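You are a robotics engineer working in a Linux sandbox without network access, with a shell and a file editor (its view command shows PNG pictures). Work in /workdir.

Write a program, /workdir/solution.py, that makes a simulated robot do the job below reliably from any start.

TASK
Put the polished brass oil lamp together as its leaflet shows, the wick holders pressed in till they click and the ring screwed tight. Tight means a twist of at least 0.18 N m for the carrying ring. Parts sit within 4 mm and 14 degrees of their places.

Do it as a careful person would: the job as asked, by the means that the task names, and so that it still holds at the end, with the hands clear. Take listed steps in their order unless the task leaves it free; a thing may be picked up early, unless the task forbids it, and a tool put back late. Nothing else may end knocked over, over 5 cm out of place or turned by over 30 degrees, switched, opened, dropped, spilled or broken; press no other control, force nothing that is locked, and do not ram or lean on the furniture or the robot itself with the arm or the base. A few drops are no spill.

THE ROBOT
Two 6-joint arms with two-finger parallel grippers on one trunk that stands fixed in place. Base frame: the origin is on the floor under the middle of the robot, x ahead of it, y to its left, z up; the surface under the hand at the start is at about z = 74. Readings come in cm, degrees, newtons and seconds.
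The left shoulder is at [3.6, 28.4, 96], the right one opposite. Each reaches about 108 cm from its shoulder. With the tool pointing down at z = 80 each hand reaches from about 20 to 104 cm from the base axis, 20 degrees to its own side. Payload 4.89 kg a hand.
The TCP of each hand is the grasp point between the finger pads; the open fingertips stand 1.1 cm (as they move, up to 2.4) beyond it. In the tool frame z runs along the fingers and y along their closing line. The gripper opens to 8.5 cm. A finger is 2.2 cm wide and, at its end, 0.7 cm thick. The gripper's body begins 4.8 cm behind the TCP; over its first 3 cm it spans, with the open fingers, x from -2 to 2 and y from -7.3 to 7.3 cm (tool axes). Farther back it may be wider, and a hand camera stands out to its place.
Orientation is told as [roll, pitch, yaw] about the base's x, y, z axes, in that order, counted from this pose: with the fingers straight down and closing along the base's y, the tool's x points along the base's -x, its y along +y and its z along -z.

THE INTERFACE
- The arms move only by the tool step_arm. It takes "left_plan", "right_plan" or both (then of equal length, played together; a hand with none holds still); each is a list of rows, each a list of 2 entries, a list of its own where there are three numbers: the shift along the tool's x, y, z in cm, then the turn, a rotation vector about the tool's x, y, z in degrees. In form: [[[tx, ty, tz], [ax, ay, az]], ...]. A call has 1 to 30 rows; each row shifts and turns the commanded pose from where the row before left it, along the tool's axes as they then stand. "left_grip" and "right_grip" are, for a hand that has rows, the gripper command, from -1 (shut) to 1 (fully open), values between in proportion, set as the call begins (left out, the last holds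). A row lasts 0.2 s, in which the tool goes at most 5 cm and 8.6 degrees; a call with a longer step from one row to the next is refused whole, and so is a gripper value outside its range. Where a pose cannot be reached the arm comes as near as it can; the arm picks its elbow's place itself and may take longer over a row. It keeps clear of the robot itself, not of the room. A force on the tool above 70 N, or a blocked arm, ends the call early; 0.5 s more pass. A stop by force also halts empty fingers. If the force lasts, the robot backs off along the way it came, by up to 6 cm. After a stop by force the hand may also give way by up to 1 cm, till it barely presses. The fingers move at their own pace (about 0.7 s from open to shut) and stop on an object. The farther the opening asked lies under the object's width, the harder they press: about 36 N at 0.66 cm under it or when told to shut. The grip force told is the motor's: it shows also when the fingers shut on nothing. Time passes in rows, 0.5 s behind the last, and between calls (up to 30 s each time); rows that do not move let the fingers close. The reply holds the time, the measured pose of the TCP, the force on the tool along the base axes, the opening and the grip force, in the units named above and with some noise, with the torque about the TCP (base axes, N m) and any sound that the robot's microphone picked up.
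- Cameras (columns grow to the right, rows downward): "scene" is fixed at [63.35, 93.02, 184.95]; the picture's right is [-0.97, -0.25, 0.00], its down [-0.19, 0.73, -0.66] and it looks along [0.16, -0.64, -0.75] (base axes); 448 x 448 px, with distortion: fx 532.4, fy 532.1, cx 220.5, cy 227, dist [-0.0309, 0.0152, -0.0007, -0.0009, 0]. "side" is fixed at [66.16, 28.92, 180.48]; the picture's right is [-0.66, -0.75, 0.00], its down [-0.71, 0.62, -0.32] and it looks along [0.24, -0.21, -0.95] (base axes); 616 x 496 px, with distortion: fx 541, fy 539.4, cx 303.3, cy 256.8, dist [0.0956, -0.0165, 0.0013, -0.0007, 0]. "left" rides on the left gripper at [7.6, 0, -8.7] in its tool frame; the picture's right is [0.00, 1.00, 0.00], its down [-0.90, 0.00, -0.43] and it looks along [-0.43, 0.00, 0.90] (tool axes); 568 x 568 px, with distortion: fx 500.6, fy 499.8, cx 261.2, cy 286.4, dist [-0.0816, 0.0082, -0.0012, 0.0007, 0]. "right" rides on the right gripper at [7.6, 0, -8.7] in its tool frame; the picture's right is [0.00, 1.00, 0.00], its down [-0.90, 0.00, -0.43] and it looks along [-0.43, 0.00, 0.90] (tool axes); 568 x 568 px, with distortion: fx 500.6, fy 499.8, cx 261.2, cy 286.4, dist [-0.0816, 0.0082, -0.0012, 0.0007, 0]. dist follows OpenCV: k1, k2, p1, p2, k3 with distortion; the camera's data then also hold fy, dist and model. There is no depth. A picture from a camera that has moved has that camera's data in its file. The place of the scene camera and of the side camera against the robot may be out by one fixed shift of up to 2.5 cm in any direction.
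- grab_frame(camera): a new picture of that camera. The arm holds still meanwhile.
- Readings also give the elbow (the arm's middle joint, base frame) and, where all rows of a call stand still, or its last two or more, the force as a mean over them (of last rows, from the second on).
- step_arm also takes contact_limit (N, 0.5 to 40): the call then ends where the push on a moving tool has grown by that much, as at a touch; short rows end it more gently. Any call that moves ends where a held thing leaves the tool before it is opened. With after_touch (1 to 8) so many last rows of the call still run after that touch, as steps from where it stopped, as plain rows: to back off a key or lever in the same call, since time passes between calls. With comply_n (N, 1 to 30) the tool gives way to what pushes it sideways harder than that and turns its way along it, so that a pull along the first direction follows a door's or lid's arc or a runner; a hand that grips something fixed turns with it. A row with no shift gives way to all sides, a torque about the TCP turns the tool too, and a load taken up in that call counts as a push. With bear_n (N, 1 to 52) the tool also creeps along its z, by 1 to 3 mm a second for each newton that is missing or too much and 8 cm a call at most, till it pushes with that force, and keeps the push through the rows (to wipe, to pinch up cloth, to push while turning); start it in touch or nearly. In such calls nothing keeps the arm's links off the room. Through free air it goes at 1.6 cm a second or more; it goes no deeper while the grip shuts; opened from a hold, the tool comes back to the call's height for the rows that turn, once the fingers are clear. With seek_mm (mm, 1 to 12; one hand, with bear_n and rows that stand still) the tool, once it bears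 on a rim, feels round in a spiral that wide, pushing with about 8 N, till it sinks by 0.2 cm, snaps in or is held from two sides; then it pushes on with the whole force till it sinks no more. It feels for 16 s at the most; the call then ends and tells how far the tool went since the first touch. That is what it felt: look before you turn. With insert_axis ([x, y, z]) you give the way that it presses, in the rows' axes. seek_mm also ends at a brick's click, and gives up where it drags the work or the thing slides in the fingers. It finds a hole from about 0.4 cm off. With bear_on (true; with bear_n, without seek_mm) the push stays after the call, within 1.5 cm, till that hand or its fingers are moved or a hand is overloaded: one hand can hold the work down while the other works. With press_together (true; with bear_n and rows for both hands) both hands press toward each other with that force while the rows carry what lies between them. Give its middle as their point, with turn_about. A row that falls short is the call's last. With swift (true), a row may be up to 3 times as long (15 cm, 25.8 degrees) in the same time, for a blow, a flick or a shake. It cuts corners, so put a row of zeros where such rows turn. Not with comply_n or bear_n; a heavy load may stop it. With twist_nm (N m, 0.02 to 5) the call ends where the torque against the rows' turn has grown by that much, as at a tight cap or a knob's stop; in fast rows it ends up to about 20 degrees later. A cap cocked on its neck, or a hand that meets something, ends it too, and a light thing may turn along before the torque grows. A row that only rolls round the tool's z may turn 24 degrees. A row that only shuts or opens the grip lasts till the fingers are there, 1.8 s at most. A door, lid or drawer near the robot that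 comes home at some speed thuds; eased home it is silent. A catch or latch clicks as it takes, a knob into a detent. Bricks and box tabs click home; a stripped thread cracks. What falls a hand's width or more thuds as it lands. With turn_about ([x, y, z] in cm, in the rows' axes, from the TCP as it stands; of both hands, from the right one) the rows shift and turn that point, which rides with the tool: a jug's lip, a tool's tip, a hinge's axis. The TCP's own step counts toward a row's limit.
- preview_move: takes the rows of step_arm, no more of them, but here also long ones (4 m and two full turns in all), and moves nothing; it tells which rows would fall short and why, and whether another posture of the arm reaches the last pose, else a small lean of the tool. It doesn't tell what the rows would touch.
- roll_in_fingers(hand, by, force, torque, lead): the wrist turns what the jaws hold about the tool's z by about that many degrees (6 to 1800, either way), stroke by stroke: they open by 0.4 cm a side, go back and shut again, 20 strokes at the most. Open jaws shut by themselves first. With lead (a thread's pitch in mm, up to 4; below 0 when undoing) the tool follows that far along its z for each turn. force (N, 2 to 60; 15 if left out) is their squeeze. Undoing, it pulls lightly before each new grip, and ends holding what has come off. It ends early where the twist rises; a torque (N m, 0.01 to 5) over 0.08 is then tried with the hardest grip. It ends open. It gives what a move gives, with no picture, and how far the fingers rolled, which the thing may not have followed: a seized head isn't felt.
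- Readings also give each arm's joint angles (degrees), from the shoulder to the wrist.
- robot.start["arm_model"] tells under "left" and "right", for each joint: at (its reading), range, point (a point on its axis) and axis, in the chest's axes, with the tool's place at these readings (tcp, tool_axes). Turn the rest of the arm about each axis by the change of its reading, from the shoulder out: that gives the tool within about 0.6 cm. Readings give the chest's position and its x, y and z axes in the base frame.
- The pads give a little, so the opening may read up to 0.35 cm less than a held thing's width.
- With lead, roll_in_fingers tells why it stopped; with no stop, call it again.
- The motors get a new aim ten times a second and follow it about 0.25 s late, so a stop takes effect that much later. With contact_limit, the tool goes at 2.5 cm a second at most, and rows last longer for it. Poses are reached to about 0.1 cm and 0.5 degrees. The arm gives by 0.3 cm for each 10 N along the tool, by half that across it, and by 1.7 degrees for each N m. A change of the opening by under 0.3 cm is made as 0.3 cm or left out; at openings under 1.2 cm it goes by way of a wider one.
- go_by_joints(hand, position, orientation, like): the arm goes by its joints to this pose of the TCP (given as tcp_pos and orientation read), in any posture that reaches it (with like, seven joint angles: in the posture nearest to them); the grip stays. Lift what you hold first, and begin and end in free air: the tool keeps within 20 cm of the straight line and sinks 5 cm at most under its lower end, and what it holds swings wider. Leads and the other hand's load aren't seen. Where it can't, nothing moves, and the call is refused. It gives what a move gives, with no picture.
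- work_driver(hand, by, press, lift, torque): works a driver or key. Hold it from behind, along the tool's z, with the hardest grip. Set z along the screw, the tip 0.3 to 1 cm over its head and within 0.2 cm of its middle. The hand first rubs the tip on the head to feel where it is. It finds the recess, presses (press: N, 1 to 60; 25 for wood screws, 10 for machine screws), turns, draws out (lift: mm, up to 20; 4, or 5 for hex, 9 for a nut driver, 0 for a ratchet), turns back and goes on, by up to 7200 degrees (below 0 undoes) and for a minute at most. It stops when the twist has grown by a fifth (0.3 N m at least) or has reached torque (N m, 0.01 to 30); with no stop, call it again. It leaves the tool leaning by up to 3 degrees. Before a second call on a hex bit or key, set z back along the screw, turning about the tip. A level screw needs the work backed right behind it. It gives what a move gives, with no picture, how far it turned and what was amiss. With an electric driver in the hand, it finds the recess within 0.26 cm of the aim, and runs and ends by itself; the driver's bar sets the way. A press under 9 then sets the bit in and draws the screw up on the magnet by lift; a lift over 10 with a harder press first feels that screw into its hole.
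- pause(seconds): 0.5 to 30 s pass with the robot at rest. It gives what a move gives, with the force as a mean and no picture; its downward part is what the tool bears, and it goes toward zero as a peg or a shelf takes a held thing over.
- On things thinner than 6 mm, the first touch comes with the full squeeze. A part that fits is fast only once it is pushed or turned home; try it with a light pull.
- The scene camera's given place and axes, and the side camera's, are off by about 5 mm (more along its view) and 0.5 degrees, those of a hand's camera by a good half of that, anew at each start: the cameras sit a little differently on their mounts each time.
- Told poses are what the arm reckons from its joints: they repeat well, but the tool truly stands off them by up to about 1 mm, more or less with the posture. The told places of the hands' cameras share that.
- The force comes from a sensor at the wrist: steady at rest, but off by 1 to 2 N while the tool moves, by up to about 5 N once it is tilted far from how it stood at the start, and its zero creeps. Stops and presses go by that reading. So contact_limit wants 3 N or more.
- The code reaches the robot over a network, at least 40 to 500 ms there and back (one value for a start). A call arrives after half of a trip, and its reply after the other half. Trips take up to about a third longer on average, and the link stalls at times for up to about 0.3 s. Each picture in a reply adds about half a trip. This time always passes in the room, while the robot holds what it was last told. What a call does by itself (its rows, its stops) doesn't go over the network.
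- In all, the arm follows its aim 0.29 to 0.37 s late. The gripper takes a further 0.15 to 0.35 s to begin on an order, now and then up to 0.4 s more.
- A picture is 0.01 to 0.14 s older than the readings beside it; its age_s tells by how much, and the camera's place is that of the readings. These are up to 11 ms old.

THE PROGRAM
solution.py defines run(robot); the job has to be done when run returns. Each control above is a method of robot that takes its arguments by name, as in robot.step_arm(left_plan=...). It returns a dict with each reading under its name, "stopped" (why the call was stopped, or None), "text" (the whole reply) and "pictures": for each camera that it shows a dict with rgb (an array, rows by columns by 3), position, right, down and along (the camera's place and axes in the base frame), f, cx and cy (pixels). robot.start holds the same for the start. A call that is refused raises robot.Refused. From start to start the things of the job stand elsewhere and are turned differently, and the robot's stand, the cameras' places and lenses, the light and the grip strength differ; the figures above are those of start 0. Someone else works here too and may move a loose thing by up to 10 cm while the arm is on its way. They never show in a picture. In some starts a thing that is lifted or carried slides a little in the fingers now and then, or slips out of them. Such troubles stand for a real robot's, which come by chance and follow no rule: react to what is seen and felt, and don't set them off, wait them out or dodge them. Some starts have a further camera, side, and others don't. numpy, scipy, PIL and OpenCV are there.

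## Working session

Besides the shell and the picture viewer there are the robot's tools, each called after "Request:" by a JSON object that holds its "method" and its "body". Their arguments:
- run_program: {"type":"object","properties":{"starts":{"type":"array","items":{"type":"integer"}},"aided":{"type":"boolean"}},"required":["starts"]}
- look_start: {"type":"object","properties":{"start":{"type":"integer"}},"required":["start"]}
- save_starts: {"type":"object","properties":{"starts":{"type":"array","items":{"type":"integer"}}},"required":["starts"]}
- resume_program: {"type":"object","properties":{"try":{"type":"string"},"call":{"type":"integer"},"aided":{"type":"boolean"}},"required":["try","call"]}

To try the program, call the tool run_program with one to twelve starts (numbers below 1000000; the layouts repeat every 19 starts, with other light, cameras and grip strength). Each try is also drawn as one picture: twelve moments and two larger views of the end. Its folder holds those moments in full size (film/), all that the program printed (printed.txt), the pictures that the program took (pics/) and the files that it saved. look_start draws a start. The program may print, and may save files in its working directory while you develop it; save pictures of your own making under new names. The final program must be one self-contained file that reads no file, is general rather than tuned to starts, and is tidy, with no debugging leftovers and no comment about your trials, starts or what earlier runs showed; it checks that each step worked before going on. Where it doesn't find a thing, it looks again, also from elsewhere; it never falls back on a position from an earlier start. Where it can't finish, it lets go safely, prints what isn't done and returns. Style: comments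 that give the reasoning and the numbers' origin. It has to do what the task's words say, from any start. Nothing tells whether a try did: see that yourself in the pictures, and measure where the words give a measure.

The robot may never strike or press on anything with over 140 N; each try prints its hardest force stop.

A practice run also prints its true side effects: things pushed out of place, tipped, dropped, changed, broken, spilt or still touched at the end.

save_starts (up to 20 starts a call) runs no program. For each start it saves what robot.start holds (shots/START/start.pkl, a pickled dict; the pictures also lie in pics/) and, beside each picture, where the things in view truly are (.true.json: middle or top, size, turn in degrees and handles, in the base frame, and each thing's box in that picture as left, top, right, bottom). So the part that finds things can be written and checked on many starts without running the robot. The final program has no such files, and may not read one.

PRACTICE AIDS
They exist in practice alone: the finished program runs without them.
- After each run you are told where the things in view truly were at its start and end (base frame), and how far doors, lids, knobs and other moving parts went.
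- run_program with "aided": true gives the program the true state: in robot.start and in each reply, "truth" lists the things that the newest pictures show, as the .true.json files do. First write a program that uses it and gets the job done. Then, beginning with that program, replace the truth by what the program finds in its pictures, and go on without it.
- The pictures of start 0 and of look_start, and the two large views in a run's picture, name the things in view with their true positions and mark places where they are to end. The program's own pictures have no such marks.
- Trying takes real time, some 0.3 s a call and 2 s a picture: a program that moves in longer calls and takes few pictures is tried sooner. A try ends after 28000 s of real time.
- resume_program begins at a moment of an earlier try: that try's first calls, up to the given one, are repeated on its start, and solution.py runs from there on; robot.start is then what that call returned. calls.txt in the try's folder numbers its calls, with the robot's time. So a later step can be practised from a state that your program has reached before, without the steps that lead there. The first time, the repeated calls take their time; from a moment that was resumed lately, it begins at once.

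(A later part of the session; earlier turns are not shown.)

```bash
cd /workdir/dev; cat m7_plan.py m8_bench.py
```

```text
# ------------------------------------------------------------------ choosing grasps

class Place:
    """Somewhere to put a part: its pose on the host (None: in the base frame), the turn about the
    upright after which it fits again (0: any), and how deep it goes into or onto the host."""

    def __init__(self, host, local, spin, depth=0.0, screwed=False):
        self.host, self.local, self.spin, self.depth, self.screwed = host, local, spin, depth, screwed
        self.cost = 0.0                        # of the carries that are left from here on

    def suits(self, grip, T, held):
        """Whether a part that rests at T may be brought here in this grip."""
        if self.screwed:
            # The wrist's last joint does the screwing, so the tool has to be in line with the thread.
            bite = fingertip(grip.width) - apply(held, grip.point)[2]
            return grip.cost == 0 and held[2, 2] < -0.999 and norm(held[:2, 3]) < 0.15 and bite > 0.8
        lean = angle_between((self.pose() @ inverse(held))[:3, 2], -Z)
        return lean < 100 and not (grip.rough and abs(self.pose()[2, 2] - T[2, 2]) > 0.05)

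    def pose(self, angle=0):
        local = turned(self.local, turn(Z, angle), self.local[:3, 3])
        return self.host.T @ local if self.host else local


class Transfer:
    """One carry: the hand, its grip, the part's pose in the tool's axes, the opening on the way
    in and out, and the place with the part's turn on it."""

    def __init__(self, cost, hand, grip, held, opening, place, angle):
        self.cost, self.hand, self.grip, self.held, self.opening = cost, hand, grip, held, opening
        self.place, self.angle = place, angle

    def is_like(self, hand, held):
        return hand == self.hand and abs(angle_between(held[:3, 2], Z) - angle_between(self.held[:3, 2], Z)) < 6


RISE = 5.0          # a hand comes straight down from this far over its grasp, and leaves that way


def strain(hand, T):
    """How awkward a pose is for the arm: it grows near the joints' limits; infinite out of reach."""
    q = joints_for(hand, T)
    if q is None:
        return np.inf
    margin = np.minimum(q - JOINT_LOW, JOINT_HIGH - q)
    return (np.maximum(1 - margin / 20, 0) ** 2).sum() + abs(q[5]) / 500 + abs(q[4] - 90) / 400


def grasps(kind, T, table):
    """Ways to take a part that rests at T: (cost, grip, tool poses that are all alike to the part).
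    The fingers close along a line that is level, or nearly so on a part that leans on something."""
    upright = abs(T[2, 2]) > 0.999
    ways = []
    for grip in kind.grips:
        around = [turn(Z, angle) @ X for angle in range(0, 180, 15 if abs(T[2, 2]) > 0.7 else 180)]
        lines = [side * T[:3, :3] @ line for line in grip.lines or around for side in (1, -1)]
        lines = [line for line in lines if abs(line[2]) < (0.25 if grip.rough else 0.5)]
        point, tip = apply(T, grip.point), fingertip(grip.width)
        corners = np.array([(x, y, tip) for x in (-1.1, 1.1) for y in (-grip.width / 2, grip.width / 2)])
        # Where on the pad the contact may lie: across it, and how far behind its tip.
        across, bite = (a.ravel() for a in np.meshgrid(np.linspace(-0.9, 0.9, 19), np.arange(0.2, 2.7, 0.04)))
        contacts = np.c_[across, 0 * across, tip - bite]
        costs = grip.cost + 0.3 / np.minimum(bite, 1.1 - np.abs(across)) + 0.1 * bite + 0.05 * np.abs(across)
        for alike in [lines] if upright and lines else [[line] for line in lines]:
            bank = 0 if upright or grip.rough else np.degrees(np.arcsin(alike[0][2]))
            for lean in range(-64, 65, 4):
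                axes = [tool_axes(heading_of(line) - 90, lean, bank) for line in alike]
                pads = point + (corners - contacts[:, None]) @ axes[0].T
                fits = (apply(inverse(T), pads)[..., 2].min(1) >= grip.floor) & (pads[..., 2].min(1) >= table + 0.09)
                # Beside the best hold, some at the pads' rims for tight corners and a deep one for far places.
                for n in {np.where(some, costs, np.inf).argmin() for some in (
                        fits, *[fits & part for part in (bite < 0.5, bite > 2.5, across < -0.75, across > 0.75)])
                        if some.any()}:
                    ways.append((costs[n] + abs(lean) / 150 + abs(bank) / 40, grip, [pose(point - R @ contacts[n], R) for R in axes]))
    return sorted(ways, key=lambda way: way[0])


def easiest(hand, tools, rise, width, opening, rooms):
    """Of these tool poses the one that suits the arm and leaves good room, shut and on the
    way up with the fingers open: its cost (infinite if there is none) and its number."""
    choice = (np.inf, 0)
    for cost, n in sorted((strain(hand, tool), n) for n, tool in enumerate(tools)):
        if cost >= choice[0]:
            break
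        spare = rooms[-1].spare(hand, tools[n], width)
        for room in rooms:
            spare = min(spare, room.column(hand, tools[n], rise, opening)) if spare >= 0 else spare
        if spare >= 0:
            choice = min(choice, (cost + 0.6 * max(0.6 - spare, 0) + strain(hand, shifted(tools[n], rise * Z)) / 2, n))
    return choice


def easiest_take(hand, grip, tools, rooms):
    """Cost, tool pose and opening for one of these like grasps, as wide open as there is room; or None."""
    for slack in (2.2, 1.2, 0.7):
        opening = min(grip.width + slack, FULL_OPEN)
        cost, n = easiest(hand, tools, RISE, grip.width, opening, rooms)
        if cost < np.inf:
            return cost + 0.6 / slack, tools[n], opening
    return None


def is_handy(kind, T, room):
    """Whether there is a fair choice of firm grasps for a part at T."""
    rooms = (Room(room.table, apply(T, kind.mesh.skin)), room)
    takes = (easiest_take(hand, grip, tools, rooms)
             for _, grip, tools in grasps(kind, T, room.table) if not grip.rough for hand in HANDS)
    return len(list(itertools.islice(filter(None, takes), 8))) == 8


def best_transfer(kind, T, places, room, failed=(), enough=0.6):
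    """An easy single carry of a part from T to one of the places, or None. The room holds
    everything but the part. Grasps like those of failed carries count as harder."""
    rooms = (Room(room.table, apply(T, kind.mesh.skin)), room)
    best = None
    for cost, grip, tools in grasps(kind, T, room.table):
        if best and cost + enough + min(place.cost for place in places) >= best.cost:
            break
        suited = [place for place in places if place.suits(grip, T, inverse(tools[0]) @ T)]
        for hand in HANDS if suited else ():
            take = easiest_take(hand, grip, tools, rooms)
            if not take:
                continue
            taking, tool, opening = take
            held = inverse(tool) @ T
            taking += cost + 0.7 * sum(other.is_like(hand, held) for other in failed)
            for place in suited:
                if not best or taking + place.cost < best.cost:
                    angles = range(0, 360, place.spin or 15)
                    putting, n = easiest(hand, [place.pose(angle) @ inverse(held) for angle in angles],
                                         place.depth + 1.5, grip.width, opening, (room,))
                    if taking + putting + place.cost < (best.cost if best else np.inf):
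                        best = Transfer(taking + putting + place.cost, hand, grip, held, opening, place, angles[n])
    return best


def free_spots(room, radius, near, count=3):
    """Clear spots on the table where both hands work well, the roomiest and nearest first."""
    spots = np.array([(x, y, room.table) for x in range(68, 88, 2) for y in range(-34, 46, 2)], float)
    clear = cKDTree(room.points[:, :2]).query(spots[:, :2])[0] - radius
    merit = np.minimum(clear, 9) - 0.06 * norm(spots - near) - 0.08 * np.abs(spots[:, 1]) - 0.05 * spots[:, 0]
    chosen = []
    for n in np.argsort(-merit):
        if clear[n] > 2.5 and len(chosen) < count and all(norm(spots[n] - spot) > 12 for spot in chosen):
            chosen.append(spots[n])
    return chosen


def stands_at(spot, kind):
    """The places in which a part can be left on this spot of the table."""
    for rest in kind.rests:
        spin = kind.spin if abs(rest[2, 2]) > 0.999 else 360
        for heading in range(0, spin or 1, 30):
            yield Place(None, pose(spot, turn(Z, heading)) @ rest, spin)


def detour(thing, goals, room, failed, count):
    """The first carry of a route to the goals on which the part is put down and taken anew
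    so many times, or None."""
    kind = thing.kind
    for spot in free_spots(room, kind.mesh.radius, thing.middle):
        targets = goals
        for _ in range(count):
            stands = list(stands_at(spot, kind))
            for stand in stands:
                onward = targets and best_transfer(kind, stand.pose(), targets, room, enough=1.1)
                stand.cost = onward.cost if onward else np.inf
            targets = sorted((stand for stand in stands if stand.cost < np.inf), key=lambda stand: stand.cost)[:8]
        transfer = targets and best_transfer(kind, thing.T, targets, room, failed)
        if transfer:
            return transfer
    return None


# ------------------------------------------------------------------ the bench: knowing and moving

EVERYTHING = [FOOT, *STACK, WICK, WICK, WICK, WICK, SHADE, SHADE, BLOCK, RACK]
OTHER = {'left': 'right', 'right': 'left'}
PARK = {hand: pose((48, 52 * SIDE[hand], 106), DOWN) for hand in HANDS}      # off the table's near corners
CLEARING = {hand: pose((60, 20 * SIDE[hand], 104), DOWN) for hand in HANDS}  # where the wrist can turn freely


def aimed(point, heading, dip, away):
    """The tool pose whose camera looks at the point along this heading, dipping by so much, from so far."""
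    R = tool_axes(heading, 90 - dip - 25.7)
    return pose(point - R @ apply(CAMERA, away * Z), R)


def on_rod(foot, kind):
    return Place(foot, pose((0, 0, SEAT[kind])), 0 if kind is RING else kind.spin, ROD_TIP - SEAT[kind], kind is RING)


def sockets(font):
    return [Place(font, pose((x, y, SOCKET_TOP - PEG)), 0, PEG) for x in (-SOCKET, SOCKET) for y in (-SOCKET, SOCKET)]


class Bench:
    """What is known of the table, and the moves and looks that keep it up to date."""

    def __init__(self, robot):
        self.arms = Arms(robot)
        self.mounts = {hand: Thing() for hand in HANDS}
        self.table = 74.0                      # as the task tells it; the survey refines it
        self.things, self.lamp, self.leaflet = [], [], np.zeros((0, 3))
        self.last_seen = vec(78, 0, self.table)        # where a search begins

    def all(self, kind):
        return [thing for thing in self.things if thing.kind is kind]

    def loose(self):
        return [t for t in self.things if t.kind.grips and not t.hand and t not in self.lamp]

    def missing(self):
        """The kinds that are not accounted for. At first the shades are sought in their rack."""
        kinds = list(EVERYTHING)
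        for thing in self.things:
            kinds.remove(thing.kind)
        return [FULL_RACK if kind is RACK else kind for kind in kinds if kind is not SHADE or RACK not in kinds]

    def free_places(self, kind, hosts):
        """The places for this kind on these things that no part takes up."""
        places = []
        for host in hosts:
            if host.kind is FOOT and kind in STACK[len(self.lamp) - 1:len(self.lamp)]:
                places += [on_rod(host, kind)]
            elif host.kind is FONT and kind is WICK:
                places += sockets(host)
            elif host.kind is BRACKET and kind is SHADE:
                places += [Place(host, pose((x, 0, SLOT_TOP - TAB), turn(Z, 90)), 180, TAB) for x in (-SLOT, SLOT)]
            elif host.kind is RACK and kind is SHADE:
                places += [Place(host, local, 180, TAB) for local in IN_RACK]
        return [p for p in places if all(t.hand or norm(t.T[:3, 3] - p.pose()[:3, 3]) > 1 for t in self.all(kind))]

    def adopt(self, things):
        for thing in things:
            self.things.append(thing)
            if thing.kind is FOOT:
                # Of the square rod's four like turns, take the one that lets the shades go on unturned.
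                thing.T = pose(thing.T[:3, 3], turn(Z, 90 + wrap(heading_of(thing.T[:3, 0]), 90)))
                self.lamp = [thing]
            elif thing.kind is FULL_RACK:
                thing.kind = RACK
                self.things += [Thing(SHADE, place.pose(), place) for place in self.free_places(SHADE, [thing])]

    def lose(self, thing):
        middle = apply(self.arms.tool(thing.hand), thing.middle) if thing.hand else thing.middle
        self.last_seen = vec(*middle[:2], self.table)
        self.things.remove(thing)
        thing.hand = None

    def held(self, hand):
        return next((thing for thing in self.things if thing.hand == hand), None)

    def room(self, without=(), more=()):
        return Room(self.table, np.vstack([np.zeros((1, 3)), self.leaflet, *more] + [
            apply(t.T, t.kind.mesh.skin) for t in self.things if not t.hand and t not in without]))

    def look(self, hand):
        return self.arms.picture(hand, self.mounts[hand])

    def move(self, hand, goal, opening=None, down=0.0):
        """Takes a hand to a pose by a free way. The other arm makes room if it is in the way of
        that pose or of the one so far down from it."""
        arms, other, load = self.arms, OTHER[hand], self.held(hand)
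        points = apply(load.T, load.kind.mesh.skin[::3]) if load else None
        width = round(max(arms.opening(hand), opening or 0), 1)

        def way(*stops):
            around = shell(other, arms.joints(other), 3.0)
            if min(Room(0, around).spare(hand, T, width, points) for T in (goal, shifted(goal, -down * Z))) < 1:
                raise Trouble(f'the {hand} hand has no room')
            room, poses, q = self.room(more=[around]), [arms.tool(hand)], arms.joints(hand)
            for stop in (*stops, goal):
                poses += find_way(room, hand, poses[-1], q, stop, width, points)
                q = joints_for(hand, stop)
            return poses[1:]

        try:
            poses = way()
        except Trouble:
            if goal is PARK[hand]:
                raise
            self.move(other, PARK[other])
            try:
                poses = way()
            except Trouble:
                poses = way(CLEARING[hand])
        arms.go(hand, poses, opening=opening)

    def look_from(self, hand, poses, room):
        """A picture from the first of these poses that an empty hand can get to, or None."""
        arms = self.arms
        for T in poses:
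            if room.spare(hand, T, FULL_OPEN) > 1.5:
                try:
                    if not np.array_equal(T, arms.tool(hand)):
                        way = find_way(room, hand, arms.tool(hand), arms.joints(hand), T, FULL_OPEN)
                        arms.go(hand, way, opening=FULL_OPEN)
                except Trouble:
                    continue
                return self.look(hand)
        return None

    def watch(self, point, worker, down):
        """A picture of the point from the idle hand, across the line of sight of the worker's own
        camera, which tells depth poorly. None if that hand finds no place."""
        arms, hand, tool = self.arms, OTHER[worker], self.arms.tool(worker)
        postures = [arms.joints(worker), joints_for(worker, shifted(tool, -down * Z))]
        room = self.room(more=[shell(worker, q, 4.0) for q in postures if q is not None])
        lamp = np.vstack([apply(t.T, t.kind.mesh.skin) for t in self.lamp])
        brass = cKDTree(lamp)
        solid = cKDTree(np.vstack([lamp, apply(tool, gripper_mesh(round(arms.opening(worker), 1), False).skin[::3])]))
        steps = np.arange(2.5, 15, 0.7)[:, None]
        own = heading_of(point - apply(tool, CAMERA[:3, 3]))
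        now = arms.tool(hand)

        def cost(T):
            camera = T @ CAMERA
            local, sight = apply(inverse(camera), point), unit(point - camera[:3, 3])
            # Nothing should hide the point, and brass shows no outline against brass.
            hidden, backed = (tree.query(point + way * steps * sight, distance_upper_bound=1)[0].min() < 0.7
                              for tree, way in ((solid, -1), (brass, 1)))
            return (abs(abs(wrap(heading_of(sight) - own, 180)) - 70) / 40 + norm(local) / 40 - sight[2] + 2 * hidden
                    + 0.8 * backed + strain(hand, T) + max(angle_between(local, Z) - 14, 0) - 0.4 * (T is now))

        options = [now] + [aimed(point, heading, dip, away) for heading in range(-150, 151, 15)
                           for dip in (15, 25, 40) for away in (30, 38, 46)]
        ranked = sorted(((cost(T), T) for T in options), key=lambda pair: pair[0])
        return self.look_from(hand, [T for value, T in ranked[:60] if value < 6], room)

    def glance(self, point, heading, dip=62):
        """A picture of the point from about this direction, by whichever hand can take it, or None."""
        arms = self.arms
        for hand in sorted(HANDS, key=lambda h: norm(arms.tool(h)[:3, 3] - point)):
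            poses = [aimed(point, heading + aside, dip - flatter, away) for flatter in (0, 12) for away in (38, 46)
                     for aside in (0, 25, -25)]
            poses = [T for T in poses if strain(hand, T) < 1]
            for _ in range(2 if poses else 0):
                view = self.look_from(hand, poses, self.room(more=[shell(OTHER[hand], arms.joints(OTHER[hand]), 4.0)]))
                if view:
                    return view
                try:
                    self.move(OTHER[hand], PARK[OTHER[hand]])
                except Trouble:
                    break
        return None

    def find_lamp(self, views):
        """The foot is loose. If these pictures don't show the lamp where it was, seeks it up to 11 cm
        around. Tells whether it was found elsewhere."""
        def agreement():
            shares, counts = np.array([support(views, part, self.things) for part in self.lamp]).T
            return shares @ counts / max(counts.sum(), 60), shares[counts >= 60].min(initial=1)

        overall, worst = agreement()
        if worst > 0.55:
            return False
        parts = {t: t.T for t in self.things if t in self.lamp or (t.place and t.place.host in self.lamp)}
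        clues = [Clue(view, [t for t in self.things if t not in parts]) for view in views]
        # Without the bracket it is round, and these clues can't tell its turn.
        swing = 60 if self.all(BRACKET) and self.all(BRACKET)[0] in parts else 0
        move = hunt(clues, self.lamp, self.lamp[0].middle, (11, 11, 0), (0, 0, swing))[0]
        for part in parts:
            part.T = move @ part.T
        fit(views, self.things, [sliding(list(parts), 0.3, 5)], (8, 5, 3, 2))
        print('  find_lamp', overall, worst, agreement(), (self.lamp[0].T - parts[self.lamp[0]])[:3, 3], rotvec(self.lamp[0].T[:3, :3] @ parts[self.lamp[0]][:3, :3].T))
        if agreement()[0] > max(overall + 0.08, 0.65):
            return True
        for part, T in parts.items():
            part.T = T
        return False

    def is_seated(self, thing, view):
        """Whether the picture shows the part in its place, within 0.35 cm."""
        host = thing.place.host
        others = [t for t in self.things if t is not thing]
        # The camera takes the blame for what the host seems to be off.
        fit([view], others + [thing], [wobble(view, 0.15), Play(self.lamp if host in self.lamp else [host], np.eye(4), 0, 0)], (6, 3))
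        if thing.kind is RING:
            turns = [Thing(RING, thing.place.pose(angle)) for angle in range(0, 180, 6)]
            thing.T = max(turns, key=lambda ring: support([view], ring, others)[0]).T
        copy = Thing(thing.kind, thing.T)
        fit([view], others, [Play([copy], thing.T, (0.04, 0.04, 0.2), (1.5, 1.5, 3 * bool(thing.kind.spin)))], (6, 3, 2))
        share, count = support([view], copy, others)
        print('  seated', thing.kind.name, (copy.T - thing.T)[:3, 3], round(share, 2), count)
        return share > 0.55 and count >= 20 and norm((copy.T - thing.T)[:3, 3]) < 0.35

    def recognise(self, views):
        """Takes note of the missing things that the last of these pictures shows. A part that slipped may
        have dropped into its place on the lamp, back into the rack, onto the table or onto something."""
        for kind in dict.fromkeys(self.missing()):
            for place in self.free_places(kind, self.lamp + self.all(RACK)):
                thing = Thing(kind, place.pose(), place)
                if kind in self.missing() and self.is_seated(thing, views[-1]):
                    self.things.append(thing)
        # It takes a second picture to tell whether a part lies flat on the table.
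        for thing in detect(views[-1:], self.things, self.missing(), self.table):
            fit(views, self.things, [sliding([thing], 0.3, 3)], (4, 2))
            shares = [share for share, count in (support([view], thing, self.things) for view in views) if count >= 20]
            print('  detected', thing.kind.name, thing.middle, np.round(shares, 2))
            if len(shares) > 1 and min(shares) > 0.68:
                self.adopt([thing])
        for kind in dict.fromkeys(self.missing()) if len(views) > 1 else ():
            thing = kind.grips and detect_anyhow(views, self.things, kind, self.table, self.leaflet)
            if thing:
                print('  anyhow', kind.name, thing.middle, angle_between(thing.T[:3, 2], Z))
                # On its thread or short of its click, a part stands a little high in its place.
                thing.place = next((place for place in self.free_places(kind, self.lamp) if thing.T[2, 2] > 0.97
                                    and norm(thing.T[:3, 3] - place.pose()[:3, 3]) < (0.9 if place.screwed else 0.4)), None)
                self.things.append(thing)

    def search(self, kinds):
        """Looks for what is missing until these kinds are found: from all sides where a part was
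        last seen, then all over the table."""
        spots = [vec(x, y, self.table) for x in (70, 95) for y in range(-44, 67, 22)]
        spots.sort(key=lambda spot: norm(spot - self.last_seen))
        looks = [(self.last_seen, heading, dip) for heading, dip in ((0, 62), (70, 62), (-70, 62), (-30, 40), (30, 40))]
        looks += [(spot, heading, 62) for spot in spots for heading in (-35, 35)]
        views = []
        for look in looks:
            if not set(kinds) & set(self.missing()):
                break
            view = self.glance(*look)
            if view:
                views = views[-2:] + [view]
                self.recognise(views)

    def notice(self, view):
        """Takes note of parts that were moved into this view. Tells whether there were any."""
        found = detect([view], self.things, [t.kind for t in self.loose()] + self.missing(), self.table)
        for new in found:
            stale = [t for t in self.loose() if t.kind is new.kind and looks_warm(view, t, self.things)[0] < 0.8]
            if stale and new.kind not in self.missing():
                self.things.remove(min(stale, key=lambda t: norm(t.middle - new.middle)))
            if new.kind in self.missing():
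                self.adopt([new])
        return bool(found)

    def survey(self):
        """Finds everything, and the errors of both cameras' mounts, from pictures taken high over the table."""
        views = []
        high = Room(self.table + 20, np.zeros((1, 3)))        # nothing that is unknown yet stands higher

        def visit(hand, T):
            while joints_for(hand, T) is None:
                T = shifted(T, -X)
            arms = self.arms
            arms.go(hand, find_way(high, hand, arms.tool(hand), arms.joints(hand), T, FULL_OPEN), opening=FULL_OPEN)

        for hand, ys in (('left', (12, 33, 54)), ('right', (2, -17, -36))):
            visit(OTHER[hand], PARK[OTHER[hand]])
            stops = [pose((x, y, self.table + 30), DOWN) for x, row in ((58, ys), (80, ys[::-1])) for y in row]
            # Views from three sides tell a shifted mount from shifted things.
            for heading, dip in ((-70, 39), (60, 39), (0, 84)):
                T = aimed(vec(78, 18 * SIDE[hand], self.table + 1), heading, dip, 38)
                stops.append(shifted(T, max(self.table + 27 - T[2, 3], 0) * Z))
            for T in stops:
                visit(hand, T)
                views.append(self.look(hand))
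        wanted = self.missing()
        large = detect(views, [], [kind for kind in wanted if kind.mesh.radius > 4], self.table)
        plays = [Play([mount], np.eye(4), 0.3, 0.3) for mount in self.mounts.values()]
        plays += [wobble(view) for view in views] + [sliding([thing], 1, 10) for thing in large]
        fit(views, large, plays, (14, 9, 5, 3))
        small = detect(views, large, [kind for kind in wanted if kind.mesh.radius <= 4], self.table)
        level = Play(large + small, np.eye(4), (0, 0, 0.1), 0)
        fit(views, large + small, plays + [sliding([thing], 1, 10) for thing in small] + [level], (4, 2, 2))
        self.table += level.frame[2, 3]
        self.leaflet = find_leaflet(views, self.table)
        self.adopt(large + small)
        self.search(self.missing())
        if not self.lamp:
            raise Lost('the lamp foot is nowhere to be seen')
```

```bash
cd /workdir/dev; cat m9_job.py
```

```text
# ------------------------------------------------------------------ the job

TIGHT = 0.26        # N m: well over the 0.18 asked, and under the 0.4 or so that turns the foot on the table
ORDER = (*STACK, WICK, SHADE)


class Job(Bench):
    """Takes the parts and fits them to the lamp."""

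    def goals(self, kind):
        """Where the next part of this kind is to go. The far sockets come first: a hand reaches them over the near ones."""
        places = self.free_places(kind, self.lamp)
        return [max(places, key=lambda place: place.pose()[0, 3])] if kind is WICK else places

    def shadowed(self):
        """A part that the lamp will have put out of reach when its turn comes, with a carry to a
        better spot; or None."""
        built = {kind: Thing(kind, self.lamp[0].T @ pose((0, 0, SEAT[kind]))) for kind in STACK}
        for thing in self.loose():
            earlier = [kind for kind in STACK if ORDER.index(kind) < ORDER.index(thing.kind)]
            room = self.room([thing] + [t for t in self.things if t.kind in earlier],
                             [apply(built[kind].T, kind.mesh.skin) for kind in earlier])
            if earlier and not thing.place and not is_handy(thing.kind, thing.T, room):
                goals = sockets(built[FONT]) if thing.kind is WICK else [on_rod(self.lamp[0], thing.kind)]
                plan = detour(thing, goals, self.room([thing]), (), 1)
                if plan:
                    return thing, plan
        return None

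    def make_ready(self):
        """Moves such parts out while only the foot stands in the way."""
        for _ in range(5):
            move = self.shadowed()
            if not move:
                break
            with contextlib.suppress(Trouble):
                self.carry(*move)

    def choose(self, kind, goals, failed):
        """The part of this kind that has the shortest route to a goal, and its first carry."""
        rooms = {thing: self.room([thing]) for thing in self.loose() if thing.kind is kind}
        direct = [(thing, best_transfer(kind, thing.T, goals, room, failed)) for thing, room in rooms.items()]
        best = min((pair for pair in direct if pair[1]), key=lambda pair: pair[1].cost, default=None)
        # Over a cost of 4 the arm is near its limits, and it pays to put the part down on the way.
        for count in () if best and best[1].cost < 4 else (1,) if best else (1, 2):
            for thing, room in rooms.items():
                plan = detour(thing, goals, room, failed, count)
                if plan and (not best or plan.cost < best[1].cost + 0.5):
                    return thing, plan
        if best:
            return best
        raise Lost(f'no hand can get the {kind.name} to its place')

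    def mount(self, kind):
        """Gets one part of this kind onto the lamp, with new tries after any trouble."""
        failed = []
        for _ in range(16):
            try:
                if self.advance(kind, failed):
                    return
            except Trouble as trouble:
                print(f'{kind.name}: {trouble}')
        raise Lost(f'the {kind.name} would not go on')

    def advance(self, kind, failed):
        """Does what is next for a part of this kind: a carry, or making it fast. Tells whether it is done."""
        for hand in HANDS:
            self.empty(hand)
        if not any(t.kind is kind for t in self.loose()):
            self.search([kind])
        things = [t for t in self.loose() if t.kind is kind]
        if not things:
            raise Lost(f'the {kind.name} is nowhere to be seen')
        for thing in things:
            if thing.place and thing.place.host in self.lamp:
                return self.finish(thing)
        thing, plan = self.choose(kind, self.goals(kind), failed)
        if not self.carry(thing, plan):
            failed.append(plan)
        return False

    def finish(self, thing):
        """Presses a wick holder home or screws the ring tight, and makes sure by sight that the part sits in its place."""
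        fast, views = True, []
        try:
            if thing.kind is WICK:
                self.press(thing)
            elif thing.kind is RING:
                self.screw(thing)
        except Trouble as trouble:
            print(f'{thing.kind.name}: {trouble}')
            fast = False
        hand = min(HANDS, key=lambda h: norm(self.arms.tool(h)[:3, 3] - thing.middle))
        for heading in (None, -60, 60, 0):
            view = self.look(hand) if heading is None else self.glance(thing.middle, heading, 30)
            if view:
                views.append(view)
                self.find_lamp(views)
                if self.is_seated(thing, view):
                    self.lamp += [thing] if fast else []
                    return fast
        print(f'{thing.kind.name}: it is not seen in its place')
        self.lose(thing)
        return False

    def carry(self, thing, plan):
        """Takes a part and puts it in its next place. Tells whether that went as planned. If not,
        a part that is still held goes back, and one that is lost is sought."""
        origin = thing.place or Place(None, thing.T, 360)
        try:
            self.take(thing, plan)
            self.put(thing, plan)
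            return True
        except Trouble as trouble:
            print(f'{thing.kind.name}: {trouble}')
        if thing.hand:
            # Fingers that have just lost a part are still closing.
            self.arms.grip(plan.hand, 0)
            with contextlib.suppress(Trouble):
                if self.holds(plan):
                    self.put(thing, Transfer(0, plan.hand, plan.grip, thing.T, plan.opening, origin, 0))
            self.empty(plan.hand)
        self.search([thing.kind])
        return False

    def empty(self, hand):
        """Gives up the part that a hand had. If it is still there, it is lowered until something bears it."""
        arms, thing = self.arms, self.held(hand)
        if thing:
            if arms.grip(hand, 0) > 0.07:
                tool = arms.tool(hand)
                arms.follow(hand, [shifted(tool, (self.table - tool[2, 3]) * Z)], step=0.5, contact_limit=5)
            self.lose(thing)
            arms.grip(hand, min(arms.opening(hand) + 1.5, FULL_OPEN))
            arms.rise(hand, 3)

    def withdraw(self, hand):
        self.empty(hand)
        self.move(hand, PARK[hand])

    # -------------------------------------------------------------- taking

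    def holds(self, plan):
        # Closed on nothing, the opening reads 0; a part that slid may be held where it is slimmer.
        return self.arms.opening(plan.hand) > min(0.35 * plan.grip.width, 0.5)

    def in_hand_play(self, thing, grip, shift=0.12, swing=2.5, rest=1.0):
        """The pads fix a part along their closing line; it can slide between them and swing about that line."""
        across = unit(np.cross(Y, thing.T[:3, 2]) + 1e-3 * X)
        frame = pose(apply(thing.T, grip.point), np.c_[across, Y, np.cross(across, Y)])
        spin = 0 if not thing.kind.spin else 2.0 if thing.kind in (BRACKET, FONT) else 0.7
        return Play([thing], frame, (shift, 0.04 * rest, shift), (0.7 * rest, swing, spin * rest))

    def find_in_hand(self, thing, grip, views):
        """Allows for a slide in the fingers. Tells whether there was one."""
        before, share = thing.T, support(views, thing, self.things)[0]
        gain = sweep(views, self.things, self.in_hand_play(thing, grip, 1.2, 30, 0))
        if gain > 0.05:
            fit(views, self.things, [self.in_hand_play(thing, grip)], (5, 3, 2))
            print('  swept', round(gain, 2), (thing.T - before)[:3, 3], rotvec(thing.T[:3, :3] @ before[:3, :3].T), share, support(views, thing, self.things))
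            if support(views, thing, self.things)[0] > share + 0.1:
                return True
        thing.T = before
        return False

    def take(self, thing, plan):
        """Looks at the part from close by, grips it and lifts it."""
        arms, hand, grip = self.arms, plan.hand, plan.grip
        self.move(hand, shifted(thing.T @ inverse(plan.held), RISE * Z), plan.opening, RISE)
        view, before = self.look(hand), thing.middle
        fit([view], self.things, [sliding([thing], 0.3, 3 if thing.kind.spin or thing.T[2, 2] < 0.9 else 0)], (10, 5, 3, 2))
        share, count = support([view], thing, self.things)
        print('  seen', thing.kind.name, thing.middle - before, round(share, 2), count)
        if share < 0.65 or norm(thing.middle - before) > 0.7:
            self.lose(thing)
            raise Trouble('it is not where it was')
        if self.notice(view):
            raise Trouble('something was moved near it')
        tool = thing.T @ inverse(plan.held)
        stopped = arms.follow(hand, [shifted(tool, (RISE - 1) * Z), shifted(tool, 0.8 * Z)], step=1.5, contact_limit=6)
        if not stopped:
            arms.settle(hand, shifted(tool, 0.8 * Z), 0.08)
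            arms.follow(hand, [tool], step=0.2, contact_limit=5)
        print('  down', stopped, (arms.tool(hand) - tool)[:3, 3])
        reached = norm((arms.tool(hand) - tool)[:3, 3]) < 0.25
        allowed = 0.55 * grip.width if grip.rough or grip.width < 0.7 else 0.4
        if not reached or abs(arms.grip(hand, 0) - grip.width) > allowed:
            arms.grip(hand, plan.opening)
            arms.rise(hand, RISE)
            if not thing.place:
                self.lose(thing)
            raise Trouble('the fingers missed it' if reached else 'the fingers met something')
        held = inverse(arms.tool(hand)) @ thing.T
        thing.T, thing.hand, thing.place = shifted(held, -apply(held, grip.point)[1] * Y), hand, None
        arms.rise(hand, RISE, 1.2)
        view, before = self.look(hand), thing.T
        fit([view], self.things, [self.in_hand_play(thing, grip)], (6, 3, 2))
        self.find_in_hand(thing, grip, [view])
        change = inverse(before) @ thing.T
        print('  held', arms.opening(hand), apply(change, grip.point) - grip.point, rotvec(change[:3, :3]), support([view], thing, self.things))

    # -------------------------------------------------------------- putting

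    def seat(self, thing, plan, height=0.0):
        """The tool's pose with the held part so high over its place."""
        return shifted(plan.place.pose(plan.angle), height * Z) @ inverse(thing.T)

    def host_plays(self, place):
        if place.host in self.lamp:
            # The foot is loose; bracket and font can also turn a little on the square rod.
            return [Play(self.lamp, self.lamp[0].T, (0.15, 0.15, 0.04), (0.1, 0.1, 1.5))] + [
                sliding([part], 0.03, 2) for part in self.lamp[1:] if part is place.host]
        return [Play([place.host], pose(place.pose()[:3, 3]), (0.15, 0.15, 0.04), (0, 0, 0.2))] if place.host else []

    def line_up(self, thing, plan, height):
        """Brings the held part over its place, at this height over its seat, by both hands' cameras."""
        arms, hand, place = self.arms, plan.hand, plan.place
        for _ in range(5):
            before = self.seat(thing, plan, height)
            if norm((arms.tool(hand) - before)[:3, 3]) > 1.5:
                self.move(hand, shifted(before, 1.0 * Z), down=height + 1)
            arms.go(hand, [before], step=0.5)
            side = place.host and self.watch(place.pose()[:3, 3] + (height + 0.2) * Z, hand, height)
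            views = [self.look(hand)] + ([side] if side else [])
            if not self.holds(plan):
                raise Trouble('it slipped out of the fingers')
            plays = [self.in_hand_play(thing, plan.grip)] + [wobble(view, 0.15) for view in views[1:]]
            fit(views, self.things, plays + self.host_plays(place), (8, 4, 2, 2))
            slid = self.find_in_hand(thing, plan.grip, views)
            if place.host in self.lamp and self.find_lamp(views):
                continue
            goal = self.seat(thing, plan, height)
            print('  lined', (goal - before)[:3, 3], rotvec(goal[:3, :3] @ before[:3, :3].T), [p.used.round(1) for p in plays],
                  [np.round(support([v], t, self.things), 2) for v in views for t in (thing, place.host) if t])
            if self.room().spare(hand, self.seat(thing, plan), plan.grip.width) < -0.45:
                raise Trouble('it slid too far in the fingers')
            if not slid and norm((goal - before)[:3, 3]) < 0.3:
                return
        raise Trouble('it would not line up')

    def lower(self, thing, plan):
        """Lowers the lined-up part until it meets something. Tells whether it has reached its seat."""
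        arms, hand, place = self.arms, plan.hand, plan.place
        seat = self.seat(thing, plan)
        # A wick holder stops 0.2 short of its click, the ring at its thread.
        near_enough = 1.0 if not place.host else THREAD + 0.17 if place.screwed else 0.45

        def height():
            return arms.tool(hand)[2, 3] - seat[2, 3]

        def sink(line):
            # Slowly onto the rod's tip and over its taper (2 cm), faster along it, slowly onto the seat.
            for left, step in ([(place.depth - 2.6, 0.15), (0.7, 0.5)] if place.depth > 3.5 else []) + [(-0.4, 0.1)]:
                if left < height() and arms.follow(hand, [shifted(line, left * Z)], step=step, contact_limit=5):
                    break
            print('  lowered', (arms.tool(hand) - seat)[:3, 3], arms.load(hand))

        arms.settle(hand, shifted(seat, (place.depth + 0.6) * Z))
        arms.tare(hand)
        sink(seat)
        if self.holds(plan) and height() > max(place.depth - 0.35, near_enough):
            # It stands on the rim. At 7 N the feeling drags far less than the 10 N that would shift the foot.
            felt = arms.hold_still(hand, bear_n=7, seek_mm=4, insert_axis=(-arms.tool(hand)[2, :3]).tolist())
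            print('  felt', (arms.tool(hand) - seat)[:3, 3], felt)
            if near_enough < height() < place.depth - 0.35:
                sink(shifted(arms.tool(hand), -height() * Z))
        if not self.holds(plan):
            raise Trouble('it slipped out of the fingers')
        return height() < near_enough

    def put(self, thing, plan):
        """Takes the held part to its place, works it in and lets go."""
        arms, hand, place, kind = self.arms, plan.hand, plan.place, thing.kind
        height, angle = place.depth + 0.6, plan.angle
        # A square hole that catches on the rod's taper is tried a little turned.
        for more in (0, 0, 5, -5, 10, -10) if kind in (BRACKET, FONT) else (0, 0, 0):
            plan.angle = angle + more
            self.line_up(thing, plan, height)
            if self.lower(thing, plan):
                break
            arms.go(hand, [shifted(arms.tool(hand), (self.seat(thing, plan, height) - arms.tool(hand))[2, 3] * Z)], step=0.7)
        else:
            raise Trouble('it would not go in')
        if place.screwed:
            self.stroke(hand)
            plan.angle = heading_of((inverse(place.pose()) @ arms.tool(hand) @ thing.T)[:3, 0])
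        thing.T, thing.hand, thing.place = place.pose(plan.angle), None, place if place.host else None
        arms.grip(hand, plan.opening)
        arms.rise(hand, 1.5 if kind in (WICK, RING) and place.host else max(place.depth + 1.5, 3), 2)

    # -------------------------------------------------------------- making fast

    def straddle(self, thing):
        """A hand and a pose near its present one in which the fingers bear on a wick holder's shoulder with the
        wick between them: level, by their lower edges, or upright, by their tips. Slanted, they would slide off."""
        room, tip = self.room([thing]), fingertip(0.5)
        ways = [(lean, (1.1, 0, tip - 0.9)) for lean in (90, 84, 78)] + [(lean, (0, 0, tip)) for lean in (0, 10, -10)]
        for hand in sorted(HANDS, key=lambda h: norm(self.arms.tool(h)[:3, 3] - thing.middle)):
            now = self.arms.tool(hand)
            tools = [pose(apply(thing.T, WICK_SHOULDER * Z), tool_axes(heading, lean)) @ pose(-vec(*contact))
                     for lean, contact in ways for heading in heading_of(now[:3, 1]) + np.arange(0, 360, 15)]
            for tool in sorted(tools, key=lambda T: strain(hand, T) + norm(rotvec(now[:3, :3].T @ T[:3, :3])) / 40):
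                if room.column(hand, shifted(tool, -0.3 * Z), 2, 2.4) >= 0:
                    return hand, tool
        raise Trouble('there is no room to press it')

    def press(self, thing):
        """Pushes a wick holder down in its socket until it clicks. That may take 45 N, and a grip slips on
        the polished brass at about 22. The fingers are shut, or the sloping shoulder would wedge them apart.
        The push grows by steps and is kept free of side loads, for the foot is loose."""
        arms, (hand, tool) = self.arms, self.straddle(thing)
        # Before the click it stands 0.2 higher.
        self.move(hand, shifted(tool, 0.9 * Z), 2.4)
        arms.go(hand, [shifted(tool, 0.35 * Z)], step=0.3)
        arms.tare(hand)
        arms.heard = ''
        arms.grip(hand, 0)
        for _ in range(16):
            load = arms.load(hand)
            print('  press', (arms.tool(hand) - tool)[:3, 3], load, arms.opening(hand), arms.heard)
            # One that bears more than any click takes is home already.
            home = arms.heard or load[2] > 50
            if home or arms.tool(hand)[2, 3] < tool[2, 3] - 0.8:
                break
            arms.relieve(hand, vec(load[0], load[1], -6))
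        # The push is let off only so far that no step can turn into a pull.
        for _ in range(8):
            load = arms.load(hand)
            if load[2] > 7:
                arms.relieve(hand, vec(load[0], load[1], min(0.5 * load[2], 12)))
                print('  eased', (arms.tool(hand) - tool)[:3, 3], arms.load(hand))
        arms.grip(hand, 2.4)
        arms.rise(hand, 2.5)
        if not home:
            raise Trouble('it did not click')

    def stroke(self, hand):
        """Turns the held ring on under a light push until the last joint reads -100 degrees, which leaves it
        60 for the tightening. Tells whether the twist rose. That stop comes 0.3 s late, hence the slow rows."""
        way = min(self.arms.joints(hand)[5] + 100, 225)
        count = int(np.ceil(way / 7.5))
        return way > 3 and self.arms.rows(hand, [[[0, 0, 0], [0, 0, way / count]]] * count, twist_nm=0.1, bear_n=3)

    def tighten(self, hand):
        """Turns the ring on by steps of 3 degrees, with each of which its twist grows by about 0.03 N m. That is
        read at once, for it fades at rest, and over three steps, for a reading scatters by 0.03."""
        arms, twists = self.arms, [0, 0]
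        for n in range(18):
            arms.rows(hand, [[[0, 0, 0], [0, 0, 1.5]]] * 2)
            twists.append(arms.reply[hand + '_moment'][2])
            twist = np.mean(twists[-3:])
            print('  twist', twists[-1], arms.joints(hand)[5], arms.opening(hand), arms.heard)
            if twist > TIGHT or (n > 4 and twist < 0.07):
                break
        # A twist that grows no more turns the whole lamp.
        return twist > TIGHT - 0.05

    def screw(self, thing):
        """Screws the ring down in half turns, after each of which the fingers find it as before. They pinch
        its hoop by the faces, like a key's bow; held by its rim it would twist out of them."""
        arms, wide = self.arms, 5.6                    # the hoop is 4.1 across
        # At this height the pads cover the hoop's top and end over its neck.
        point = apply(thing.place.pose(), 4.7 * Z)
        ways = [(hand, pose(point, tool_axes(heading_of(thing.T[:3, 0]) + half, 0))) for hand in HANDS for half in (0, 180)]
        hand, tool = min(ways, key=lambda way: strain(*way) + norm(arms.tool(way[0])[:3, 3] - point) / 20)
        self.move(OTHER[hand], PARK[OTHER[hand]])
        self.move(hand, tool, wide)
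        try:
            for _ in range(24):
                if not 0.3 < arms.grip(hand, 0) < 1.1:
                    raise Trouble('the fingers missed its hoop')
                stopped = self.stroke(hand)
                print('  turn', stopped and stopped[:60], round(arms.tool(hand)[2, 3] - point[2], 2), arms.force(hand), arms.reply[hand + '_moment'], arms.joints(hand)[5], arms.opening(hand))
                if stopped and self.tighten(hand):
                    return
                if arms.joints(hand)[5] < -90:
                    load = arms.force(hand)
                    arms.grip(hand, wide)
                    # A side load shows that the tool's axis lies off the rod's, by half of what the arm gave.
                    load = (load - arms.force(hand)) * (1, 1, 0)
                    shift = 0.007 * load * (norm(load) > 2.5) + (point - arms.tool(hand)[:3, 3]) * Z
                    arms.rows(hand, [[(shift @ arms.tool(hand)[:3, :3]).tolist(), [0, 0, 0]]] + [[[0, 0, 0], [0, 0, -22.5]]] * 8)
            raise Trouble('it would not get tight')
        finally:
            arms.grip(hand, wide)


def run(robot):
    job = Job(robot)
    steps = [*STACK, WICK, WICK, WICK, WICK, SHADE, SHADE]
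    try:
        job.survey()
        job.make_ready()
        while steps:
            job.mount(steps[0])
            steps.pop(0)
    except (Trouble, Lost) as trouble:
        print(f'Stopped: {trouble}. Not done: {", ".join(kind.name for kind in steps)}.')
    for hand in HANDS:
        try:
            job.withdraw(hand)
        except Trouble as trouble:
            print(f'The {hand} hand is not parked: {trouble}')
```

```bash
cd /workdir/dev; cat dbg.py lib.py t_plan.py ed.py
```

```text
import pickle, os, time as _t, builtins
np.set_printoptions(precision=2,suppress=True,linewidth=220,legacy='1.25')
class DBG:
    n=0; looks=[]
    @staticmethod
    def desc(T):
        h=heading_of(T[:3,1])-90; z=turn(Z,-h)@T[:3,2]
        return f'h{wrap(h):.0f} l{np.degrees(np.arctan2(z[0],-z[2])):.0f}'
    @staticmethod
    def state(b):
        pl=lambda p:p and p.host in b.things and (b.things.index(p.host),p.local,p.spin,p.depth,p.screwed)
        return dict(things=[(t.kind.name,t.T,t.hand,pl(t.place)) for t in b.things],lamp=[b.things.index(t) for t in b.lamp if t in b.things],mounts={h:m.T for h,m in b.mounts.items()},table=b.table,call=DBG.n)
    @staticmethod
    def save(name):
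        pickle.dump(dict(DBG.state(DBG.b),leaflet=DBG.b.leaflet),open(f'state_{DBG.n}.pkl','wb')); print(f'  == state {name} at call {DBG.n}')
    @staticmethod
    def load(b,st):
        KN={k.name:k for k in (FOOT,*STACK,WICK,SHADE,BLOCK,RACK)}
        b.things=[]
        for name,T,hand,extra in st['things']:
            T=np.array(T); t=Thing(KN[name],pose(T[:3,3],turn(rotvec(T[:3,:3])))); t.hand=hand; b.things.append(t)
        for t,(name,T,hand,p) in zip(b.things,st['things']):
            if p: t.place=Place(b.things[p[0]],*p[1:])
        b.lamp=[b.things[i] for i in st['lamp']]; b.table=st['table']; b.leaflet=np.array(st.get('leaflet',np.zeros((0,3)))); DBG.n=st['call']
        for t in b.lamp:
            if t.kind is RING: t.T[:3,3]=t.place.pose()[:3,3]
        for h in HANDS: b.mounts[h].T=np.array(st['mounts'][h])
    @staticmethod
    def attach(b):
        DBG.b=b; DBG.n=0; call=b.arms.call; look=b.look; log=open('log.txt','w'); lk=open('looks.pkl','wb')
        def call2(control,**a):
            try: r=call(control,**a)
            except Trouble as e: builtins.print('REFUSED',e,file=log,flush=True); raise
            DBG.n+=1
            if control!='grab_frame':
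                h='left' if 'left_plan' in a or a.get('hand')=='left' else 'right'
                extra=[l for l in r['text'].splitlines() if not l.startswith(('left_','right_','time','chest','stopped','left joints','right joints'))]
                st=(r['stopped'] or '').replace('the force on the tool changed by as much as was asked; the commanded pose now lies on the row\'s line, as far along as the tool got','TOUCH')
                builtins.print(DBG.n,r['time'],h[0].upper(),len(a.get(h+'_plan',[])),{k.replace(h+'_',''):(round(v,2) if isinstance(v,float) else v) for k,v in a.items() if not k.endswith('plan')} or '',r[h+'_tcp_pos'],DBG.desc(b.arms.tool(h)),'F',r.get(h+'_mean force',r[h+'_force']),r[h+'_moment'],r[h+'_opening'],st[:200],extra or '',file=log,flush=True)
            else:
                out=[]; tools={h:b.arms.tool(h) for h in HANDS}; DBG.truth=r.get('truth')
                tr=r.get('truth') or []
                for q in (tr['things'] if isinstance(tr,dict) else tr) if b.things else []:
                    mine=[(apply(t.at(tools),t.kind.mesh.middle)-q['centre'],t) for t in b.things if t.kind.name==q['name']]
                    if mine:
                        d,t=min(mine,key=lambda m:norm(m[0])); dt=angle_between(t.at(tools)[:3,2],Z)-q['tilt']
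                        if t.hand or norm(d)>.35 or abs(dt)>5: out.append(f"{'HELD' if t.hand else 'OFF'} {q['name']} {d} tilt {dt:+.0f}"+('' if norm(d)<.35 else f" true {q['centre']} t{q['tilt']} y{q['yaw']}"))
                    elif 'leaflet' not in q['name']: out.append(f"UNKNOWN {q['name']} {q['centre']} t{q['tilt']} y{q['yaw']}")
                new=[o for o in out if o not in DBG.looks]; DBG.looks+=new
                builtins.print(DBG.n,'picture',a['camera'],*new,file=log,flush=True)
            return r
        def look2(hand):
            v=look(hand)
            pickle.dump(dict(DBG.state(b),hand=hand,tools=v.tools,openings={h:b.arms.opening(h) for h in HANDS},truth=DBG.truth),lk); lk.flush()
            return v
        b.arms.call=call2; b.look=look2
        def p2(*a,**k):
            if not str(a[0]).startswith('  '): builtins.print(DBG.n,*a)
            builtins.print('#',*a,file=log,flush=True)
        globals()['print']=p2


import pickle,glob,sys,json,time as _time
for f in sorted(glob.glob('/workdir/dev/m[0-9]_*.py')): exec(compile(open(f).read(),f,'exec'))
np.set_printoptions(precision=2,suppress=True,linewidth=200)
def mkview(p,hand,mount=None,opening=8.5,tools=None,openings=None):
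    u, _, vt = np.linalg.svd(np.c_[p['right'], p['down'], p['along']])
    if tools is None:
        tools={h:pose((0,0,300)) for h in HANDS}; tools[hand]=pose(p['position'],u@vt)@inverse(CAMERA)
    v=View(p,hand,mount or Thing(),tools,openings or {h:opening for h in HANDS}); v.rgb=p['rgb']; return v
def draw(v,things,sc=3,pad=15,which=None,crop=True):
    im=cv2.resize(v.rgb[:,:,::-1].astype(np.uint8),None,fx=sc,fy=sc,interpolation=cv2.INTER_CUBIC); al=[]
    for t in (which or things):
        st=v.stage(t,things)
        if not st: continue
        own,*_=st.outline(0,2.5 if sc>1.5 else 4)
        if not len(own): continue
        uv=(v.project(apply(st.bodies[0][1],own))+.5)*sc-.5; al.append(uv)
        for p in uv: cv2.circle(im,(int(p[0]*4),int(p[1]*4)),4 if sc>1.5 else 2,(255,0,255),-1,shift=2)
    if crop and al:
        al=np.vstack(al); lo=np.maximum(al.min(0)-pad,0).astype(int); hi=(al.max(0)+pad).astype(int); im=im[lo[1]:hi[1],lo[0]:hi[0]]
    return np.ascontiguousarray(im[::-1,::-1])
def sheet(ims,out,W=1800):
    rows=[[]]
    for i in ims:
        if sum(j.shape[1] for j in rows[-1])+i.shape[1]>W: rows.append([])
        rows[-1].append(i)
    rows=[np.hstack([cv2.copyMakeBorder(i,0,max(j.shape[0] for j in r)-i.shape[0],0,0,0) for i in r]) for r in rows if r]
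    W=max(r.shape[1] for r in rows)
    cv2.imwrite(f'/workdir/tmp/{out}.png',np.vstack([cv2.copyMakeBorder(r,0,0,0,W-r.shape[1],0) for r in rows]))
def pics(run):
    """pictures of a run as (number, camera, picture dict)"""
    out=[]
    for f in sorted(glob.glob(f'/workdir/runs/{run}/pics/*.png'),key=lambda f:int(f.split('/')[-1].split('_')[0])):
        n,cam=f.split('/')[-1][:-4].split('_')
        if cam in HANDS:
            p=json.load(open(f[:-4]+'.json')); p['rgb']=cv2.imread(f)[:,:,::-1]; out.append((int(n),cam,p))
    return out
def truth0(start):
    th={}
    for f in glob.glob(f'/workdir/shots/{start%19}/pics/*.true.json'):
        for t in json.load(open(f))['things']: th[(t['name'],tuple(t['centre']))]=t
    return list(th.values())
def looks(run):
    f=open(f'/workdir/runs/{run}/looks.pkl','rb'); L=[]
    while True:
        try: L.append(pickle.load(f))
        except EOFError: return L
KN={k.name:k for k in (FOOT,*STACK,WICK,SHADE,BLOCK,RACK)}
class FakeRobot:
    start={}
def bench(st,run=None):
    b=Job(FakeRobot()); b.things=[]
    for name,T,hand,extra in st['things']:
        T=np.array(T); t=Thing(KN[name],pose(T[:3,3],turn(rotvec(T[:3,:3])))); t.hand=hand; b.things.append(t)
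    for t,(name,T,hand,p) in zip(b.things,st['things']):
        if p: t.place=Place(b.things[p[0]],*p[1:])
    b.lamp=[b.things[i] for i in st['lamp']]; b.table=st['table']
    for h in HANDS: b.mounts[h].T=np.array(st['mounts'][h])
    if run: b.leaflet=pickle.load(open(sorted(glob.glob(f'/workdir/runs/{run}/state_*.pkl'))[0],'rb'))['leaflet']
    return b
def view_of(run,l,b):
    h=l['hand']; k=[x['call'] for x in looks(run)].index(l['call'])
    fs=sorted([f for f in glob.glob(f'/workdir/runs/{run}/pics/*.png') if f.endswith(('left.png','right.png'))],key=lambda f:int(f.split('/')[-1].split('_')[0]))
    f=fs[len(fs)-len(looks(run))+k]
    p=json.load(open(f[:-4]+'.json')); p['rgb']=cv2.imread(f)[:,:,::-1]
    return mkview(p,h,b.mounts[h],tools=l['tools'],openings=l['openings'])
exec(open('/workdir/dev/lib.py').read())
KN={k.name:k for k in (FOOT,*STACK,WICK,SHADE,BLOCK,RACK)}
class FakeRobot: start={}
def world(s):
    things=[]
    for t in truth0(s):
        k=KN.get(t['name'])
        if not k or k is SHADE: continue
        yaw=t['yaw']+(90 if k is WICK else 0)
        things.append(Thing(k,pose((*t['centre'][:2],74),turn(Z,yaw))@k.rests[0]))
    sh=[t['centre'] for t in truth0(s) if t['name']=='lamp shade']
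    if not [t for t in things if t.kind is FOOT]: things.append(Thing(FOOT,pose((sh[0][0]-4,np.mean([c[1] for c in sh])+37,74))))
    foot=[t for t in things if t.kind is FOOT][0]; p=foot.T[:3,3]
    things+=[Thing(BLOCK,pose(p+(-13,-24,0),turn(Z,90))),Thing(FULL_RACK,pose(p+(4,-37,0)))]
    j=Job(FakeRobot()); j.adopt(things); j.search=lambda k:None
    try: j.leaflet=np.load(f'/workdir/tmp/leaf{s}.npy')
    except: pass
    return j
def desc(T):
    h=heading_of(T[:3,1])-90; z=turn(Z,-h)@T[:3,2]
    return f'h{wrap(h):.0f} l{np.degrees(np.arctan2(z[0],-z[2])):.0f}'
if __name__=='__main__':
  for s in map(int,sys.argv[1:]):
    j=world(s); out=[]; t0=_time.time()
    pre=''
    for _ in range(5):
        m=j.shadowed()
        if not m: break
        t,tr=m; a=t.T@inverse(tr.held); pre+=f'EARLY {t.kind.name} {t.middle.round()} g{t.kind.grips.index(tr.grip)} {tr.hand[0]}{desc(a)}'; t.T=tr.place.pose(tr.angle); pre+=f'->{t.middle.round()} '
    pre+=f'({_time.time()-t0:.0f}s)'
    for k in [*STACK,WICK,WICK,WICK,WICK,SHADE,SHADE]:
        if not [t for t in j.loose() if t.kind is k]:
            out.append('(unseen)'); t=Thing(k,j.goals(k)[0].pose()); j.things.append(t); j.lamp.append(t); continue
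        goals=j.goals(k); o=k.name[-4:]+':'
        for _ in range(4):
            try: t,tr=j.choose(k,goals,[])
            except Lost: o+=' FAIL'; t=[t for t in j.loose() if t.kind is k][0]; t.T=goals[0].pose(); break
            a=t.T@inverse(tr.held); t.T=tr.place.pose(tr.angle); b=t.T@inverse(tr.held)
            bite=fingertip(tr.grip.width)-apply(tr.held,tr.grip.point)[2]
            o+=f' {tr.hand[0].upper()}{k.grips.index(tr.grip)}[{desc(a)}>{desc(b)} b{bite:.1f} c{tr.cost-tr.place.cost:.1f}]'
            if tr.place in goals: break
        j.lamp.append(t); out.append(o)
    print(s,j.lamp[0].T[:2,3],f'{_time.time()-t0:.0f}s',pre,' | '.join(out[5:10]),'worst stack',[o for o in out[:5]+out[10:] if 'FAIL' in o or o.count('[')>1],flush=True)
def sub(f,a,b):
    s=open(f).read(); assert s.count(a)==1,(f,a,s.count(a)); open(f,'w').write(s.replace(a,b))
def between(f,a,b,new):
    s=open(f).read(); assert s.count(a)==1,(f,a,s.count(a)); i=s.index(a); j=s.index(b,i) if b else len(s); open(f,'w').write(s[:i]+new+s[j:])
```

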